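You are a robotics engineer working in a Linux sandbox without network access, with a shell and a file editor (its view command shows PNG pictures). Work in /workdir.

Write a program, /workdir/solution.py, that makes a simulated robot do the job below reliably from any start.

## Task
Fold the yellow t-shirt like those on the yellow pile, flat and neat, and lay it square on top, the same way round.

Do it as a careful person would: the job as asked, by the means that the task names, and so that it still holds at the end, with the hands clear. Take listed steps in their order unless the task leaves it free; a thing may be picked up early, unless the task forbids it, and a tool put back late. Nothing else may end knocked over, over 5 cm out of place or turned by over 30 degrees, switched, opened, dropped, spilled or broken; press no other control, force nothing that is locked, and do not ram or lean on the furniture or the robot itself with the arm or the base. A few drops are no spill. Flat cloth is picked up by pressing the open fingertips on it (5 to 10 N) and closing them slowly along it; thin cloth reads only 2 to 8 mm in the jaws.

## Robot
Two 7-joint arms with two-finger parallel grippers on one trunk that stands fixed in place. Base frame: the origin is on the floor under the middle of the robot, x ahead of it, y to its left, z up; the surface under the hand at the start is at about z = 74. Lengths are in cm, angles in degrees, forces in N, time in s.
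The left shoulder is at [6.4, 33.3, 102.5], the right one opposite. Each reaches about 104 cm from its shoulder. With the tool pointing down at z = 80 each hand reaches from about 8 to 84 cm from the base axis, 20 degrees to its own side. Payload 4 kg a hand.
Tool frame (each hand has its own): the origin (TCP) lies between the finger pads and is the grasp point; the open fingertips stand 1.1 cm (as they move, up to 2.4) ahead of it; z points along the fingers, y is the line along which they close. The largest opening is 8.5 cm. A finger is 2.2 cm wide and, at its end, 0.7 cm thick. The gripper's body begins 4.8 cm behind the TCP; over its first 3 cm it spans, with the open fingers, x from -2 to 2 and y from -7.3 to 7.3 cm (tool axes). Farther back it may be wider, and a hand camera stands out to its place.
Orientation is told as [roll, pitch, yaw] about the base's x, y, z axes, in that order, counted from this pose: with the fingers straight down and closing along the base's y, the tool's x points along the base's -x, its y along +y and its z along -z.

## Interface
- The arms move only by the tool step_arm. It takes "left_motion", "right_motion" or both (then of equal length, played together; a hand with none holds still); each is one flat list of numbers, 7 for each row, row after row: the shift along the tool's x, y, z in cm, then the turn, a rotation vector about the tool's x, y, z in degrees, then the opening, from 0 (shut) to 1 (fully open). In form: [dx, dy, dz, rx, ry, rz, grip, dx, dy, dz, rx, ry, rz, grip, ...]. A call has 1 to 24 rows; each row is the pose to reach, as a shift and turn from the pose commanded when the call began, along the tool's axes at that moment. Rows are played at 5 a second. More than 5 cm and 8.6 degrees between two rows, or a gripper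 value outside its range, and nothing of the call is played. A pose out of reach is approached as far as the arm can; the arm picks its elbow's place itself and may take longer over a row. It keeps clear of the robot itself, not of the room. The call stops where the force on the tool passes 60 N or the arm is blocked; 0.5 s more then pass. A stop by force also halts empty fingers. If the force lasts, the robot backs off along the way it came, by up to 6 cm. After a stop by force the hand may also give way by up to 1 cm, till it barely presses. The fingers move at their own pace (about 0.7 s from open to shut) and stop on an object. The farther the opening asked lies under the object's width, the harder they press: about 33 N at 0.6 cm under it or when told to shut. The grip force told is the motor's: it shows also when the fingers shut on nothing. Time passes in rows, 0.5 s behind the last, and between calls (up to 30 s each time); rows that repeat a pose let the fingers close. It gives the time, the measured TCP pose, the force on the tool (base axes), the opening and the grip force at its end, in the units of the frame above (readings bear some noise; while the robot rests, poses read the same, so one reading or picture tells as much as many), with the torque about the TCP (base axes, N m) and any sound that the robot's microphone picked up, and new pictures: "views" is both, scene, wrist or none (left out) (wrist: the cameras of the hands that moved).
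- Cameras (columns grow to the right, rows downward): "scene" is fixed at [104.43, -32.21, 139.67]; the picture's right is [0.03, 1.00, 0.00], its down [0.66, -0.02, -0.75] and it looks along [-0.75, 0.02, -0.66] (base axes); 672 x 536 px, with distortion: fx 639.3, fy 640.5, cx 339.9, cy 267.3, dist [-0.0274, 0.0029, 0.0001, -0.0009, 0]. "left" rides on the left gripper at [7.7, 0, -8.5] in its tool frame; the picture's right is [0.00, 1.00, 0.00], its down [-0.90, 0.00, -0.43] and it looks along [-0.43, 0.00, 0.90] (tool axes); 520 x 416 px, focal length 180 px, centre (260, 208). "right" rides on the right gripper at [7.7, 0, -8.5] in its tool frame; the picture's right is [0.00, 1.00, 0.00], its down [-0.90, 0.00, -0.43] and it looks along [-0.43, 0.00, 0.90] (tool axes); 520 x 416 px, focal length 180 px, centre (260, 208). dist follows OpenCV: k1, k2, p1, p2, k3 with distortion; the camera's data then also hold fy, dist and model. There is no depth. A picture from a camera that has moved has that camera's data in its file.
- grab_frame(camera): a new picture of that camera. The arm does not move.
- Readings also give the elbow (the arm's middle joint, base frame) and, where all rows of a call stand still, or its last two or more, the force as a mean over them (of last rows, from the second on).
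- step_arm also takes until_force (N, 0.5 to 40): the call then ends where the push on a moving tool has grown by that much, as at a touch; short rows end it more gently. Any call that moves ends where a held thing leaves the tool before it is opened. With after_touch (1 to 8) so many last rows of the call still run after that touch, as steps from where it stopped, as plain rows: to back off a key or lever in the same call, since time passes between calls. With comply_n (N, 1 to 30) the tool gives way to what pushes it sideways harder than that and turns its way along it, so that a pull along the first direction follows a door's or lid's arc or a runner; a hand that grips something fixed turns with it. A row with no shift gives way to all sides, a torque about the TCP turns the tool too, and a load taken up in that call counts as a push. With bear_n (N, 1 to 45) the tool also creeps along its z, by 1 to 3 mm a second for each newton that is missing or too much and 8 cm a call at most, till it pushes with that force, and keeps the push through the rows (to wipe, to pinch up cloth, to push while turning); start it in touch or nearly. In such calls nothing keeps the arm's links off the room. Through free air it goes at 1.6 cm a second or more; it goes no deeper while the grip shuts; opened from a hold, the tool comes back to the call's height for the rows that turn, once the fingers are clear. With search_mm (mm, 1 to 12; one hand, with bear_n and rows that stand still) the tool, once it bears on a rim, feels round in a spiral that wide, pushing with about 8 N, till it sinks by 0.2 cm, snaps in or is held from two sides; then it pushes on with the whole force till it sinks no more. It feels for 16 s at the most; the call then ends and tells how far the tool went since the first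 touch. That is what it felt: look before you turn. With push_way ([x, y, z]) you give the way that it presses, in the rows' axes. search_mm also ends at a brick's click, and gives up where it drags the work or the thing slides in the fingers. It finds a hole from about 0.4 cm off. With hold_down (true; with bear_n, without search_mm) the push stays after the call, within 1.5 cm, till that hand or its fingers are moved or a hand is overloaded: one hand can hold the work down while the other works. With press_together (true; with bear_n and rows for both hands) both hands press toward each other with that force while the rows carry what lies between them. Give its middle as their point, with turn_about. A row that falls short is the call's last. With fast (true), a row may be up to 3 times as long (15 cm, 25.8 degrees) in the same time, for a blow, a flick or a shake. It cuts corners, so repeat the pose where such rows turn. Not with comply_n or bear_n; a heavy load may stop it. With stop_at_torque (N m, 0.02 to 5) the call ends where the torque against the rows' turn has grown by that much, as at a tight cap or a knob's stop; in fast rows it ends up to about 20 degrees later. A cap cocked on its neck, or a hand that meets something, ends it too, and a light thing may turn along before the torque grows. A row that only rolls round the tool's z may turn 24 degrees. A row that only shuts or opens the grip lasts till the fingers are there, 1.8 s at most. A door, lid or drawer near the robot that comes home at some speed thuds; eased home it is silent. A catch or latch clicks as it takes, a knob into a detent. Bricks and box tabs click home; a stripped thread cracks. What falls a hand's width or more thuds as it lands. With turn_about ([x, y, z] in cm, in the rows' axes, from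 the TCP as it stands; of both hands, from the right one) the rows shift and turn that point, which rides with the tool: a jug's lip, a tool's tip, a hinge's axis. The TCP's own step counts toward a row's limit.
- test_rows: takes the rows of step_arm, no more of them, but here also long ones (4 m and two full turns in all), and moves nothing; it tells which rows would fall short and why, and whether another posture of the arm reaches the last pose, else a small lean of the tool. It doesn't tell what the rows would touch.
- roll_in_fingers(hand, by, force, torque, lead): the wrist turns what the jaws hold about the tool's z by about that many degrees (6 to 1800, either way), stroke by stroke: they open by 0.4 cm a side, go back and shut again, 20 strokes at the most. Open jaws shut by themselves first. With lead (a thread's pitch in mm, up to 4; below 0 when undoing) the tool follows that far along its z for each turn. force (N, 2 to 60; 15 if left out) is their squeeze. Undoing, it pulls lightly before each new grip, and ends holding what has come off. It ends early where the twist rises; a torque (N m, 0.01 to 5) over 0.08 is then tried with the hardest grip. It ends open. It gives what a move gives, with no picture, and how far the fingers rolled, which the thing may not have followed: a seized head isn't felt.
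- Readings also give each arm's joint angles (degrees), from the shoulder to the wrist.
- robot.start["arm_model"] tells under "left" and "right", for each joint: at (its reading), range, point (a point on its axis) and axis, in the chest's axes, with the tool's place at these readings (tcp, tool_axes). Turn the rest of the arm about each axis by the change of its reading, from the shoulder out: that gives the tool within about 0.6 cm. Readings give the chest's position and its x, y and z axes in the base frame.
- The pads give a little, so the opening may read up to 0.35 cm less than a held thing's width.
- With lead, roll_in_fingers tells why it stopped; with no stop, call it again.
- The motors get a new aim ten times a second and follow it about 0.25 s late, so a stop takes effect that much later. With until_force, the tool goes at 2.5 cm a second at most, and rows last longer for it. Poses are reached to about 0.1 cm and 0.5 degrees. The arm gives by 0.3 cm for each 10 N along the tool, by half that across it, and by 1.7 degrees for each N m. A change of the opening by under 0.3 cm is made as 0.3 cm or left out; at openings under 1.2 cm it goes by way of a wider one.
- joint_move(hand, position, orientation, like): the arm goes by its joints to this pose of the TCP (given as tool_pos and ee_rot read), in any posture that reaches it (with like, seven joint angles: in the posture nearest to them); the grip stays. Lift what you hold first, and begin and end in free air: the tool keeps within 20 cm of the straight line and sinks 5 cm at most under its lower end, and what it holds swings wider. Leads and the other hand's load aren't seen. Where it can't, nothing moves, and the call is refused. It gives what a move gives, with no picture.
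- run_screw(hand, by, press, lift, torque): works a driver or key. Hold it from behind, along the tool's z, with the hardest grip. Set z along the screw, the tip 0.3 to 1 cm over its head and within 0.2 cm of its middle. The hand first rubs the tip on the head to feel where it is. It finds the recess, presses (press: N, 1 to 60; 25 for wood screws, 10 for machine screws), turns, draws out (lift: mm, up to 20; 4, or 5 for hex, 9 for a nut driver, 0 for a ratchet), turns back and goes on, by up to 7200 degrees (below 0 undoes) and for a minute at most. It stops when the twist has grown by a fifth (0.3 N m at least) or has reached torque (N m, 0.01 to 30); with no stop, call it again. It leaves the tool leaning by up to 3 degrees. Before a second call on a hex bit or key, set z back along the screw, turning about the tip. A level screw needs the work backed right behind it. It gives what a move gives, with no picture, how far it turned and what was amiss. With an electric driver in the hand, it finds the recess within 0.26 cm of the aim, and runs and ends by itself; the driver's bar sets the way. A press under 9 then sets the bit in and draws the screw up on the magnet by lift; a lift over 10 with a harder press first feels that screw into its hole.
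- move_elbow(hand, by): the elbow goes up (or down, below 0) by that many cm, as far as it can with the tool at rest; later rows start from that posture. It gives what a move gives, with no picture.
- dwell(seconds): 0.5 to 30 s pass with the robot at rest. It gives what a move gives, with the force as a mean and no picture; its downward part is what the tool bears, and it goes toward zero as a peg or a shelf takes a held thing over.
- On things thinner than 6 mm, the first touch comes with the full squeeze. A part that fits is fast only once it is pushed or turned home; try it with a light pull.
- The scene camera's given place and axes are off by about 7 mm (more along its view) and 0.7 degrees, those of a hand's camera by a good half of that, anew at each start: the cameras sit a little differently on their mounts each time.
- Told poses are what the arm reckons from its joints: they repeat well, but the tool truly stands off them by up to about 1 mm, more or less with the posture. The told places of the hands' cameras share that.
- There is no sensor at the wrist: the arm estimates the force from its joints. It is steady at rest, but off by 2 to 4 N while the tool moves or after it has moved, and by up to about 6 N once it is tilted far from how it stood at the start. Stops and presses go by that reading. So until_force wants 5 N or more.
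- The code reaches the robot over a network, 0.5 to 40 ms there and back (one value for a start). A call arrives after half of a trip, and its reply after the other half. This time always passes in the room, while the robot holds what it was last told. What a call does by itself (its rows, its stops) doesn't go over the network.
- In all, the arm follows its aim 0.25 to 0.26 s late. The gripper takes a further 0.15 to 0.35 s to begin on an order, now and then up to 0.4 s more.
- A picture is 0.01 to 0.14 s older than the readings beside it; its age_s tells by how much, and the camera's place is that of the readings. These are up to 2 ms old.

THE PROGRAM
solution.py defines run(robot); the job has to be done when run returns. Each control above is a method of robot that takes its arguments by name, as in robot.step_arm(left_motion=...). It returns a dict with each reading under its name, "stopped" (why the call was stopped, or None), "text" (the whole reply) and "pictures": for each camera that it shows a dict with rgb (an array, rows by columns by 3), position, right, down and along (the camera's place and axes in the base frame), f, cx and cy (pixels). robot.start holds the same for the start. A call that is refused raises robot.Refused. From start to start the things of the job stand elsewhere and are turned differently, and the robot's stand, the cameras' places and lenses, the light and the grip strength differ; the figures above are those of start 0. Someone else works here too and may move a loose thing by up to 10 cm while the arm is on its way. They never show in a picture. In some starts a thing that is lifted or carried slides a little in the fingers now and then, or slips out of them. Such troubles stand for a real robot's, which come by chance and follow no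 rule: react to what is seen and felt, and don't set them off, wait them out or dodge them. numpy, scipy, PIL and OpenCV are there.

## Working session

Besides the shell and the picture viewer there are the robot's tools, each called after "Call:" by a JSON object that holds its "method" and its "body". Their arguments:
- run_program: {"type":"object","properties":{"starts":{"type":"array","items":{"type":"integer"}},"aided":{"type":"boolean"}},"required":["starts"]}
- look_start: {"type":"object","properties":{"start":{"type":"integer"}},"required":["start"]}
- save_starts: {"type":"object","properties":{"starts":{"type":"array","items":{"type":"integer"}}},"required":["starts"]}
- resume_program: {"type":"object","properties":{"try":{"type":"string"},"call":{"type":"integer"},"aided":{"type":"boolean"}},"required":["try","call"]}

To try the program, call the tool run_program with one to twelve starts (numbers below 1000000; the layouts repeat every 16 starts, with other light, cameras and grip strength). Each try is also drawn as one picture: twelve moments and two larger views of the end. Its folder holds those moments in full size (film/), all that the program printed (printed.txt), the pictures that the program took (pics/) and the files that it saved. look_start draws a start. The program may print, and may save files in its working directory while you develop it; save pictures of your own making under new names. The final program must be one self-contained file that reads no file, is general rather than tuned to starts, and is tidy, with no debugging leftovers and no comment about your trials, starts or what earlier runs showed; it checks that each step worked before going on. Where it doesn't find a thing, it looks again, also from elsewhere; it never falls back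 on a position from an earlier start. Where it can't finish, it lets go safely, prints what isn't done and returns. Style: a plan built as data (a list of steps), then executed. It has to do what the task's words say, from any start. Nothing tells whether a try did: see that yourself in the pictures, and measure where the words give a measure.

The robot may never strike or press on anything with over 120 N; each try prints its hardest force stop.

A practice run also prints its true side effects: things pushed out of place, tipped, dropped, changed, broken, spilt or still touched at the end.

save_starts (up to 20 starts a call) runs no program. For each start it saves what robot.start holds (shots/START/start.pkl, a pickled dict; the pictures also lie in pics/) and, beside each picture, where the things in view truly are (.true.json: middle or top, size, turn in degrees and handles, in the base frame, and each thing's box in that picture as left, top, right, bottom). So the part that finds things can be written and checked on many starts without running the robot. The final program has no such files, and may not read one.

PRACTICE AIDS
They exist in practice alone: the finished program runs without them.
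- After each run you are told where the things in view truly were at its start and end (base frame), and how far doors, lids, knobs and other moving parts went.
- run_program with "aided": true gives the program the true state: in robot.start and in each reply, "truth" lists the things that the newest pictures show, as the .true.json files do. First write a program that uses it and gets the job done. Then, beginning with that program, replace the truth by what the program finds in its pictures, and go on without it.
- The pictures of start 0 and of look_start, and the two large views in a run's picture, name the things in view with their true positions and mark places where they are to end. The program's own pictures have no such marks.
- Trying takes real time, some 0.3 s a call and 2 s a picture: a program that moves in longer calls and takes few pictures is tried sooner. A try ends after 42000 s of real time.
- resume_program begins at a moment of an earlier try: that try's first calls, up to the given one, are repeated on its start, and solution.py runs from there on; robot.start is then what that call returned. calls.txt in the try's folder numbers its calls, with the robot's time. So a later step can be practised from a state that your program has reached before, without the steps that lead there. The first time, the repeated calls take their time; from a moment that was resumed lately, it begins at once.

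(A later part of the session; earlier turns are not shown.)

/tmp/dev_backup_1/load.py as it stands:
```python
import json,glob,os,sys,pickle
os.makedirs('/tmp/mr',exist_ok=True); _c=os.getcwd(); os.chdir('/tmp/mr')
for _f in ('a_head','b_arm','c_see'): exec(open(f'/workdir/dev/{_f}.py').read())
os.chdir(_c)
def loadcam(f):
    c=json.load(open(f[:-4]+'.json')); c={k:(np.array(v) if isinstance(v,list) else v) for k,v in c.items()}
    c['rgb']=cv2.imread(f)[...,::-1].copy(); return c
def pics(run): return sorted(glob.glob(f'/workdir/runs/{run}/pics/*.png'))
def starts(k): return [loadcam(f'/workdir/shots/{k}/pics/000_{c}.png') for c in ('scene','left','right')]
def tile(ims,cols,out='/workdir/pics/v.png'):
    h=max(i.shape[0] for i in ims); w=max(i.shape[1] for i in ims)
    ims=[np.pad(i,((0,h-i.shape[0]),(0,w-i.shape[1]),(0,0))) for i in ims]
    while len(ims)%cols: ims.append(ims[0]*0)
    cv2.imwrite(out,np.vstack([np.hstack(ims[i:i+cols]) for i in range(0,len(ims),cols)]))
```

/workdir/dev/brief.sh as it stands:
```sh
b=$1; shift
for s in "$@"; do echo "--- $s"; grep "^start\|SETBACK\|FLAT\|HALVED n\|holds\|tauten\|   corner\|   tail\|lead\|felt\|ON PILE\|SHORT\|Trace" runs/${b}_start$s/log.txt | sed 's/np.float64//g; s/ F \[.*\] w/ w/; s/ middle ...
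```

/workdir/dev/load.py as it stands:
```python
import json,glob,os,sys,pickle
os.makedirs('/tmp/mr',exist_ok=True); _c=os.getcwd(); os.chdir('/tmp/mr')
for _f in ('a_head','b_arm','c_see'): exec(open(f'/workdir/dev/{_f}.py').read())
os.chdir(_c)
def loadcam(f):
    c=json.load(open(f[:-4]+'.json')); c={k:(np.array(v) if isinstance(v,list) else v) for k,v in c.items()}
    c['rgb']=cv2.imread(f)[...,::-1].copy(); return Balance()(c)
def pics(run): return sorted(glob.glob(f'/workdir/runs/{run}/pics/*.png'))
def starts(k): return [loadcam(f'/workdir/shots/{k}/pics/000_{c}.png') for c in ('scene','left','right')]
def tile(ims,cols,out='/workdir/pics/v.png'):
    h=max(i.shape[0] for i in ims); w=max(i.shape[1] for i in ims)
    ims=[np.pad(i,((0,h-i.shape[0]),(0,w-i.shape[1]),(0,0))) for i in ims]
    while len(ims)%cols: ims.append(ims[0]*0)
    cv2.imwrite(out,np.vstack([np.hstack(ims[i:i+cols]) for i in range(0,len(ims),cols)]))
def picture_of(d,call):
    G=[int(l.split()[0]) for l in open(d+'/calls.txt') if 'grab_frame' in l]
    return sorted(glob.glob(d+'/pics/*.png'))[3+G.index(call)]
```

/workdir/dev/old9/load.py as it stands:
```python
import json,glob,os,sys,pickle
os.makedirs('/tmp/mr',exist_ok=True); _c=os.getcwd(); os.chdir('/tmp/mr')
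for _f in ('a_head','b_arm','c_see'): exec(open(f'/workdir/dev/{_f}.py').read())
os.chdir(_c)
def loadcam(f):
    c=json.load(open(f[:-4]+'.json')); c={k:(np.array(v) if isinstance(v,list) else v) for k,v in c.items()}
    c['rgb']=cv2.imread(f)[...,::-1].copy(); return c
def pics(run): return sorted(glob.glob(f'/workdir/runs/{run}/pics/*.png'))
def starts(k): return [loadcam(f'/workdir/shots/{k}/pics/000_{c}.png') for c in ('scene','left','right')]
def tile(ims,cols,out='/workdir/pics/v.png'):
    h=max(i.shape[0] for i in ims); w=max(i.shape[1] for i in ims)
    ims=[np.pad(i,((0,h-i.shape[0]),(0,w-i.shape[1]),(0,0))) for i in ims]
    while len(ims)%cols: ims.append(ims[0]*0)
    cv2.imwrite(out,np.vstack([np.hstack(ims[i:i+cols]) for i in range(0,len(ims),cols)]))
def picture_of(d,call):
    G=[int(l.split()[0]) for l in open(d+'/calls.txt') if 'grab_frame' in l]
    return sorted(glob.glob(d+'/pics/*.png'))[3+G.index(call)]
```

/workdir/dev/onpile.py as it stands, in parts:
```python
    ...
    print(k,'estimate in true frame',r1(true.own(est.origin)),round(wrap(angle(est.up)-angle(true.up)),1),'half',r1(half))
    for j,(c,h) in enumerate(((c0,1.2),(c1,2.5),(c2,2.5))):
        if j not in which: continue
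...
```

```bash
cd /workdir; bash dev/brief.sh 017 65 68 69 70 71 72 75 76 77 78 | grep -v "tauten\|holds\|lead\|tail\|corner"; 
```

```text
--- 65
start 0 {'path': [(13, 13.8), (7.3, 9.3)], 'stop': 520}
[53] t=115.3 FLAT top 0.71 max 1.5 low 1.47 wrinkles 0.16 area 1246 print 82 at [-0.2, 25.3] collar 0.5 turn 4 slack 1.00
[67] t=144.2 FLAT top 0.24 max 0.5 low 0.48 wrinkles 0.13 area 1404 print 82 at [-0.3, 26.8] collar 0.25 turn -0 slack 1.15
[80] t=173.7 HALVED near 21.4 far [42.8, 43.3, 43.4, 42.0] sides [16.0, 16.7] crooked 0.06 wrinkles 0.05 print 91 collar 0.25
[96] t=199.9 HALVED near 21.4 far [42.9, 43.2, 43.4, 42.0] sides [16.1, 16.7] crooked 0.05 wrinkles 0.04 print 89 collar 0.25
[116] t=230.2 ON PILE x [-17.8, 8.9] y [-11.9, 11.8] half [9.5, 11.8] print off 1.1 0.5 collar 1.1 area 98 wrinkles 0.03 overlap [0.0, 0.0]
[144] t=269.1 ON PILE x [-8.9, 8.6] y [-12.0, 11.8] half [9.5, 11.8] print off 0.0 0.4 collar 0.3 area 101 wrinkles 0.08 overlap [0.1, -0.1]
   felt [0.9, 1.0, 0.9, 0.9]
[166] t=299.9 ON PILE x [-8.8, 8.7] y [-11.8, 11.8] half [9.5, 11.8] print off 0.3 0.5 collar 0.5 area 98 wrinkles 0.12 overlap [0.2, 0.0]
--- 68
start 1 {'path': [(9, 11.8), (7, 9)], 'stop': 520}
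[53] t=108.9 FLAT top 1.34 max 3.2 low 2.96 wrinkles 0.28 area 1030 print 84 at [-6.9, 27.4] collar -1.0 turn -10 slack 1.00
[67] t=143.3 FLAT top 0.97 max 2.9 low 2.39 wrinkles 0.15 area 1243 print 88 at [-1.9, 29.3] collar -0.75 turn -4 slack 1.15
[80] t=174.5 FLAT top 0.28 max 0.8 low 0.58 wrinkles 0.26 area 1339 print 89 at [-2.6, 26.6] collar -1.25 turn 1 slack 1.30
[93] t=207.5 FLAT top 0.28 max 0.5 low 0.37 wrinkles 0.09 area 1429 print 86 at [-1.3, 26.9] collar -0.25 turn 0 slack 1.45
[106] t=237.3 HALVED near 21.5 far [41.0, 43.0, 43.0, 42.5] sides [15.1, 17.7] crooked 0.06 wrinkles 0.10 print 88 collar 0.25
[133] t=293.1 HALVED near 21.6 far [40.1, 43.1, 43.1, 42.6] sides [15.1, 17.7] crooked 0.07 wrinkles 0.08 print 88 collar 0.5
[151] t=320.9 ON PILE x [-16.6, 8.7] y [-11.3, 11.2] half [9.4, 11.6] print off 0.8 0.3 collar 1.3 area 93 wrinkles 0.03 overlap [0.0, 0.0]
[171] t=345.3 ON PILE x [-10.1, 8.4] y [-13.8, 11.3] half [9.4, 11.6] print off -0.2 0.4 collar 0.1 area 100 wrinkles 0.08 overlap [-0.5, -0.2]
   felt [0.8, 0.7, 1.1, 1.2]
[192] t=377.4 ON PILE x [-10.0, 8.5] y [-13.8, 11.4] half [9.4, 11.6] print off 0.0 0.5 collar 0.3 area 93 wrinkles 0.09 overlap [-0.4, -0.2]
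--- 69
start 0 {'path': [(13, 13.8), (7.3, 9.3)], 'stop': 520}
[53] t=115.5 FLAT top 0.69 max 1.4 low 1.75 wrinkles 0.24 area 1206 print 78 at [-2.5, 26.5] collar -0.75 turn 2 slack 1.00
[67] t=147.4 FLAT top 1.00 max 3.0 low 1.75 wrinkles 0.21 area 1227 print 85 at [-0.5, 28.7] collar 1.25 turn -0 slack 1.15
[80] t=176.2 FLAT top 0.28 max 0.7 low 0.33 wrinkles 0.14 area 1351 print 87 at [-0.8, 26.2] collar -0.75 turn 2 slack 1.30
[94] t=210.7 HALVED near 21.2 far [42.4, 42.6, 43.2, 41.4] sides [15.3, 16.9] crooked 0.04 wrinkles 0.05 print 91 collar -0.25
[111] t=240.5 HALVED near 21.1 far [42.5, 42.6, 43.3, 41.2] sides [15.4, 16.9] crooked 0.04 wrinkles 0.05 print 91 collar -0.25
[129] t=268.4 ON PILE x [-16.6, 9.7] y [-10.6, 12.1] half [9.4, 11.7] print off 0.1 1.7 collar 2.4 area 96 wrinkles 0.15 overlap [0.0, 0.0]
[154] t=301.9 ON PILE x [-8.3, 10.1] y [-11.3, 11.5] half [9.4, 11.7] print off -0.4 1.4 collar 0.6 area 91 wrinkles 0.13 overlap [0.9, 0.8]
   felt [1.2, 1.0, 0.6, 0.8]
[175] t=336.1 ON PILE x [-8.3, 10.3] y [-11.3, 11.8] half [9.4, 11.7] print off -0.1 1.6 collar 0.7 area 89 wrinkles 0.23 overlap [1.0, 0.9]
--- 70
start 0 {'path': [(13, 13.8), (7.3, 9.3)], 'stop': 520}
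[52] t=112.1 FLAT top 0.72 max 2.0 low 1.58 wrinkles 0.21 area 1274 print 73 at [-0.9, 26.2] collar 2.0 turn 10 slack 1.00
[66] t=146.7 FLAT top 0.38 max 1.2 low 0.31 wrinkles 0.20 area 1416 print 80 at [-1.0, 25.8] collar 0.5 turn -6 slack 1.15
[79] t=177.5 HALVED near 20.1 far [39.1, 41.3, 43.1, 40.3] sides [15.2, 17.8] crooked 0.05 wrinkles 0.23 print 92 collar 1.5
[94] t=200.3 HALVED near 20.2 far [39.0, 41.3, 43.4, 40.4] sides [15.3, 17.8] crooked 0.08 wrinkles 0.21 print 91 collar 1.25
[112] t=223.8 ON PILE x [-16.1, 10.7] y [-12.2, 11.6] half [9.5, 11.7] print off 0.5 0.5 collar 2.0 area 91 wrinkles 0.13 overlap [0.0, 0.0]
[132] t=250.3 ON PILE x [-8.3, 10.3] y [-13.1, 11.7] half [9.5, 11.7] print off -0.6 -0.2 collar -0.8 area 91 wrinkles 0.08 overlap [1.1, 0.7]
   felt [1.1, 1.0, 0.5, 0.7]
[153] t=281.8 ON PILE x [-8.3, 10.3] y [-13.3, 11.7] half [9.5, 11.7] print off 0.1 -0.2 collar 1.6 area 81 wrinkles 0.17 overlap [1.3, 0.5]
--- 71
start 0 {'path': [(13, 13.8), (7.3, 9.3)], 'stop': 520}
[53] t=107.0 FLAT top 1.86 max 3.9 low 3.66 wrinkles 0.50 area 973 print 74 at [-7.8, 24.6] collar 4.0 turn -15 slack 1.00
[67] t=142.1 FLAT top 1.16 max 4.2 low 3.90 wrinkles 0.15 area 1116 print 98 at [0.9, 32.1] collar 2.5 turn 14 slack 1.15
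[80] t=173.9 FLAT top 0.34 max 1.3 low 0.92 wrinkles 0.26 area 1326 print 92 at [-2.0, 26.8] collar -1.75 turn -2 slack 1.30
[93] t=201.2 FLAT top 0.30 max 0.6 low 0.71 wrinkles 0.09 area 1416 print 90 at [-0.3, 27.1] collar 0.25 turn 1 slack 1.45
[107] t=247.9 HALVED near 22.1 far [43.3, 44.1, 44.7, 42.3] sides [15.5, 16.3] crooked 0.06 wrinkles 0.08 print 82 collar 0.5
[133] t=292.6 HALVED near 22.2 far [43.5, 44.1, 44.6, 42.7] sides [15.5, 20.3] crooked 0.07 wrinkles 0.07 print 84 collar 0.5
[151] t=318.6 ON PILE x [-16.9, 9.0] y [-11.2, 11.3] half [9.3, 11.5] print off 1.0 0.8 collar 1.8 area 83 wrinkles 0.19 overlap [0.0, 0.0]
[171] t=341.4 ON PILE x [-8.4, 8.4] y [-11.7, 11.2] half [9.3, 11.5] print off 0.3 0.8 collar 1.3 area 85 wrinkles 0.21 overlap [0.2, 0.8]
   felt [0.9, 0.9, 0.6, 0.7]
[191] t=370.9 ON PILE x [-8.4, 8.8] y [-11.5, 11.0] half [9.3, 11.5] print off 0.2 1.0 collar 1.5 area 82 wrinkles 0.26 overlap [0.4, 0.6]
--- 72
start 1 {'path': [(9, 11.8), (7, 9)], 'stop': 520}
[63] t=145.2 FLAT top 0.42 max 0.9 low 0.80 wrinkles 0.07 area 1375 print 83 at [-0.1, 26.2] collar -0.25 turn 2 slack 1.00
[77] t=171.9 HALVED near 21.5 far [42.5, 43.2, 42.6, 41.3] sides [15.9, 16.5] crooked 0.05 wrinkles 0.01 print 86 collar -0.5
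[94] t=199.4 HALVED near 21.5 far [42.5, 42.9, 42.5, 41.2] sides [16.0, 16.4] crooked 0.06 wrinkles 0.02 print 86 collar -0.5
[123] t=244.6 ON PILE x [-16.5, 11.0] y [-11.0, 11.0] half [9.3, 11.5] print off 2.1 1.1 collar 1.1 area 92 wrinkles 0.02 overlap [0.0, 0.0]
[148] t=283.1 ON PILE x [-8.8, 10.5] y [-11.2, 11.0] half [9.3, 11.5] print off 0.3 1.3 collar -0.4 area 97 wrinkles 0.06 overlap [0.5, 0.5]
   felt [0.8, 0.8, 1.0, 1.2]
[169] t=314.9 ON PILE x [-9.0, 10.5] y [-11.2, 11.0] half [9.3, 11.5] print off 0.1 1.1 collar -0.1 area 87 wrinkles 0.06 overlap [0.4, 0.6]
--- 75
start 0 {'path': [(13, 13.8), (7.3, 9.3)], 'stop': 520}
[53] t=105.7 FLAT top 0.85 max 2.2 low 1.87 wrinkles 0.13 area 1242 print 75 at [0.3, 25.9] collar -0.5 turn -6 slack 1.00
[67] t=133.5 FLAT top 0.30 max 0.8 low 0.74 wrinkles 0.08 area 1392 print 82 at [-0.1, 27.0] collar -0.25 turn -4 slack 1.15
[81] t=175.8 HALVED near 21.3 far [41.8, 42.7, 42.2, 40.6] sides [15.6, 16.5] crooked 0.08 wrinkles 0.03 print 84 collar -0.25
[96] t=198.5 HALVED near 21.3 far [41.7, 42.5, 42.3, 40.5] sides [15.5, 16.5] crooked 0.06 wrinkles 0.02 print 84 collar -0.25
[114] t=222.0 ON PILE x [-17.5, 9.1] y [-10.9, 11.6] half [9.3, 11.5] print off 0.7 1.2 collar 1.7 area 93 wrinkles 0.03 overlap [0.0, 0.0]
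[134] t=245.8 ON PILE x [-7.9, 8.9] y [-13.3, 11.4] half [9.3, 11.5] print off 0.3 1.0 collar 1.1 area 98 wrinkles 0.12 overlap [0.9, 0.2]
   felt [0.9, 1.0, 0.6, 0.6]
[155] t=275.2 ON PILE x [-7.9, 9.4] y [-12.7, 11.4] half [9.3, 11.5] print off 0.3 1.2 collar 1.5 area 89 wrinkles 0.15 overlap [1.1, 0.4]
--- 76
start 0 {'path': [(13, 13.8), (7.3, 9.3)], 'stop': 520}
[53] t=107.9 FLAT top 0.74 max 1.6 low 1.35 wrinkles 0.31 area 1337 print 76 at [0.4, 26.4] collar 0.0 turn 1 slack 1.00
[67] t=137.7 FLAT top 0.31 max 0.7 low 0.64 wrinkles 0.19 area 1448 print 87 at [0.2, 27.5] collar 0.25 turn -2 slack 1.15
[80] t=164.4 HALVED near 21.2 far [43.3, 43.1, 42.7, 41.4] sides [16.7, 16.5] crooked 0.08 wrinkles 0.07 print 90 collar -0.25
[95] t=186.8 HALVED near 21.2 far [43.4, 43.2, 42.9, 41.5] sides [16.7, 16.6] crooked 0.06 wrinkles 0.06 print 90 collar -0.25
[118] t=225.8 ON PILE x [-17.7, 9.6] y [-11.9, 11.9] half [9.5, 11.8] print off 1.2 0.5 collar 1.7 area 96 wrinkles 0.07 overlap [0.0, 0.0]
[138] t=250.2 ON PILE x [-8.8, 8.9] y [-13.5, 11.2] half [9.5, 11.8] print off 0.4 0.4 collar 1.2 area 99 wrinkles 0.13 overlap [0.2, 0.1]
   felt [0.9, 0.9, 0.6, 0.6]
[158] t=278.3 ON PILE x [-8.7, 9.1] y [-12.5, 11.3] half [9.5, 11.8] print off 0.3 0.6 collar 1.8 area 94 wrinkles 0.15 overlap [0.3, 0.1]
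--- 77
start 0 {'path': [(13, 13.8), (7.3, 9.3)], 'stop': 520}
[53] t=107.4 FLAT top 0.37 max 1.8 low 0.36 wrinkles 0.13 area 1355 print 88 at [0.4, 26.1] collar 0.25 turn -2 slack 1.00
[67] t=140.9 FLAT top 0.35 max 0.8 low 0.20 wrinkles 0.12 area 1464 print 91 at [0.0, 26.8] collar 0.0 turn -5 slack 1.15
[80] t=170.4 HALVED near 21.7 far [42.2, 44.0, 44.0, 42.7] sides [20.1, 17.0] crooked 0.08 wrinkles 0.03 print 89 collar -0.5
[107] t=223.1 HALVED near 21.8 far [42.3, 44.1, 43.9, 42.8] sides [19.9, 17.1] crooked 0.07 wrinkles 0.03 print 88 collar -0.25
[125] t=250.9 ON PILE x [-17.0, 9.3] y [-10.7, 12.1] half [9.6, 11.9] print off 1.4 0.8 collar 0.9 area 97 wrinkles 0.04 overlap [0.0, 0.0]
[145] t=270.7 ON PILE x [-8.7, 8.6] y [-11.2, 11.6] half [9.6, 11.9] print off 0.0 0.6 collar 0.0 area 93 wrinkles 0.22 overlap [-0.0, 1.0]
   felt [0.8, 0.7, 1.1, 1.1]
[166] t=302.4 ON PILE x [-8.7, 8.6] y [-11.3, 11.7] half [9.6, 11.9] print off 0.2 0.7 collar 0.2 area 92 wrinkles 0.12 overlap [-0.1, 1.1]
--- 78
start 1 {'path': [(9, 11.8), (7, 9)], 'stop': 520}
[52] t=100.2 FLAT top 0.60 max 1.4 low 1.21 wrinkles 0.23 area 1331 print 86 at [0.7, 25.6] collar 1.0 turn -1 slack 1.00
[66] t=134.1 FLAT top 0.31 max 0.6 low 0.47 wrinkles 0.11 area 1423 print 91 at [-0.1, 26.8] collar -0.5 turn -5 slack 1.15
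[78] t=160.7 HALVED near 21.3 far [43.3, 43.4, 43.2, 41.5] sides [16.6, 16.7] crooked 0.09 wrinkles 0.09 print 91 collar 0.75
[94] t=190.5 HALVED near 21.3 far [43.3, 43.3, 43.2, 41.6] sides [16.6, 16.8] crooked 0.09 wrinkles 0.08 print 90 collar 0.5
[112] t=214.0 ON PILE x [-17.6, 9.9] y [-11.0, 11.6] half [9.5, 11.8] print off 0.5 0.8 collar 1.5 area 95 wrinkles 0.24 overlap [0.0, 0.0]
[132] t=238.9 ON PILE x [-9.9, 10.0] y [-13.6, 11.3] half [9.5, 11.8] print off -0.2 0.5 collar 0.3 area 100 wrinkles 0.25 overlap [0.4, -0.1]
   felt [0.9, 0.8, 0.9, 1.1]
[153] t=271.6 ON PILE x [-10.0, 10.2] y [-13.5, 11.1] half [9.5, 11.8] print off -0.3 0.7 collar -0.0 area 100 wrinkles 0.19 overlap [0.3, -0.2]
```

```bash
cd /workdir; sed -i 's/(c1,2.5),(c2,2.5)/(c1,1.5),(c2,1.5)/' dev/onpile.py; python3 dev/onpile.py 017 8 012 65 68 69 70 71 72 75 76 77 78 | grep estim
```

```text
65 estimate in true frame [-0.3, -0.0] 1.1 half [9.5, 11.8]
68 estimate in true frame [0.3, 0.4] 0.3 half [9.4, 11.6]
69 estimate in true frame [0.4, 0.3] 0.9 half [9.4, 11.8]
70 estimate in true frame [0.0, 0.1] 0.7 half [9.5, 11.7]
71 estimate in true frame [0.0, 0.1] 1.1 half [9.2, 11.4]
72 estimate in true frame [-0.2, -0.4] 0.3 half [9.3, 11.5]
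75 estimate in true frame [0.0, -0.3] 0.2 half [9.2, 11.5]
76 estimate in true frame [-0.0, 0.1] 0.5 half [9.5, 11.8]
77 estimate in true frame [0.0, 0.6] 0.4 half [9.6, 11.9]
78 estimate in true frame [-0.2, 0.5] 1.5 half [9.5, 11.8]
```

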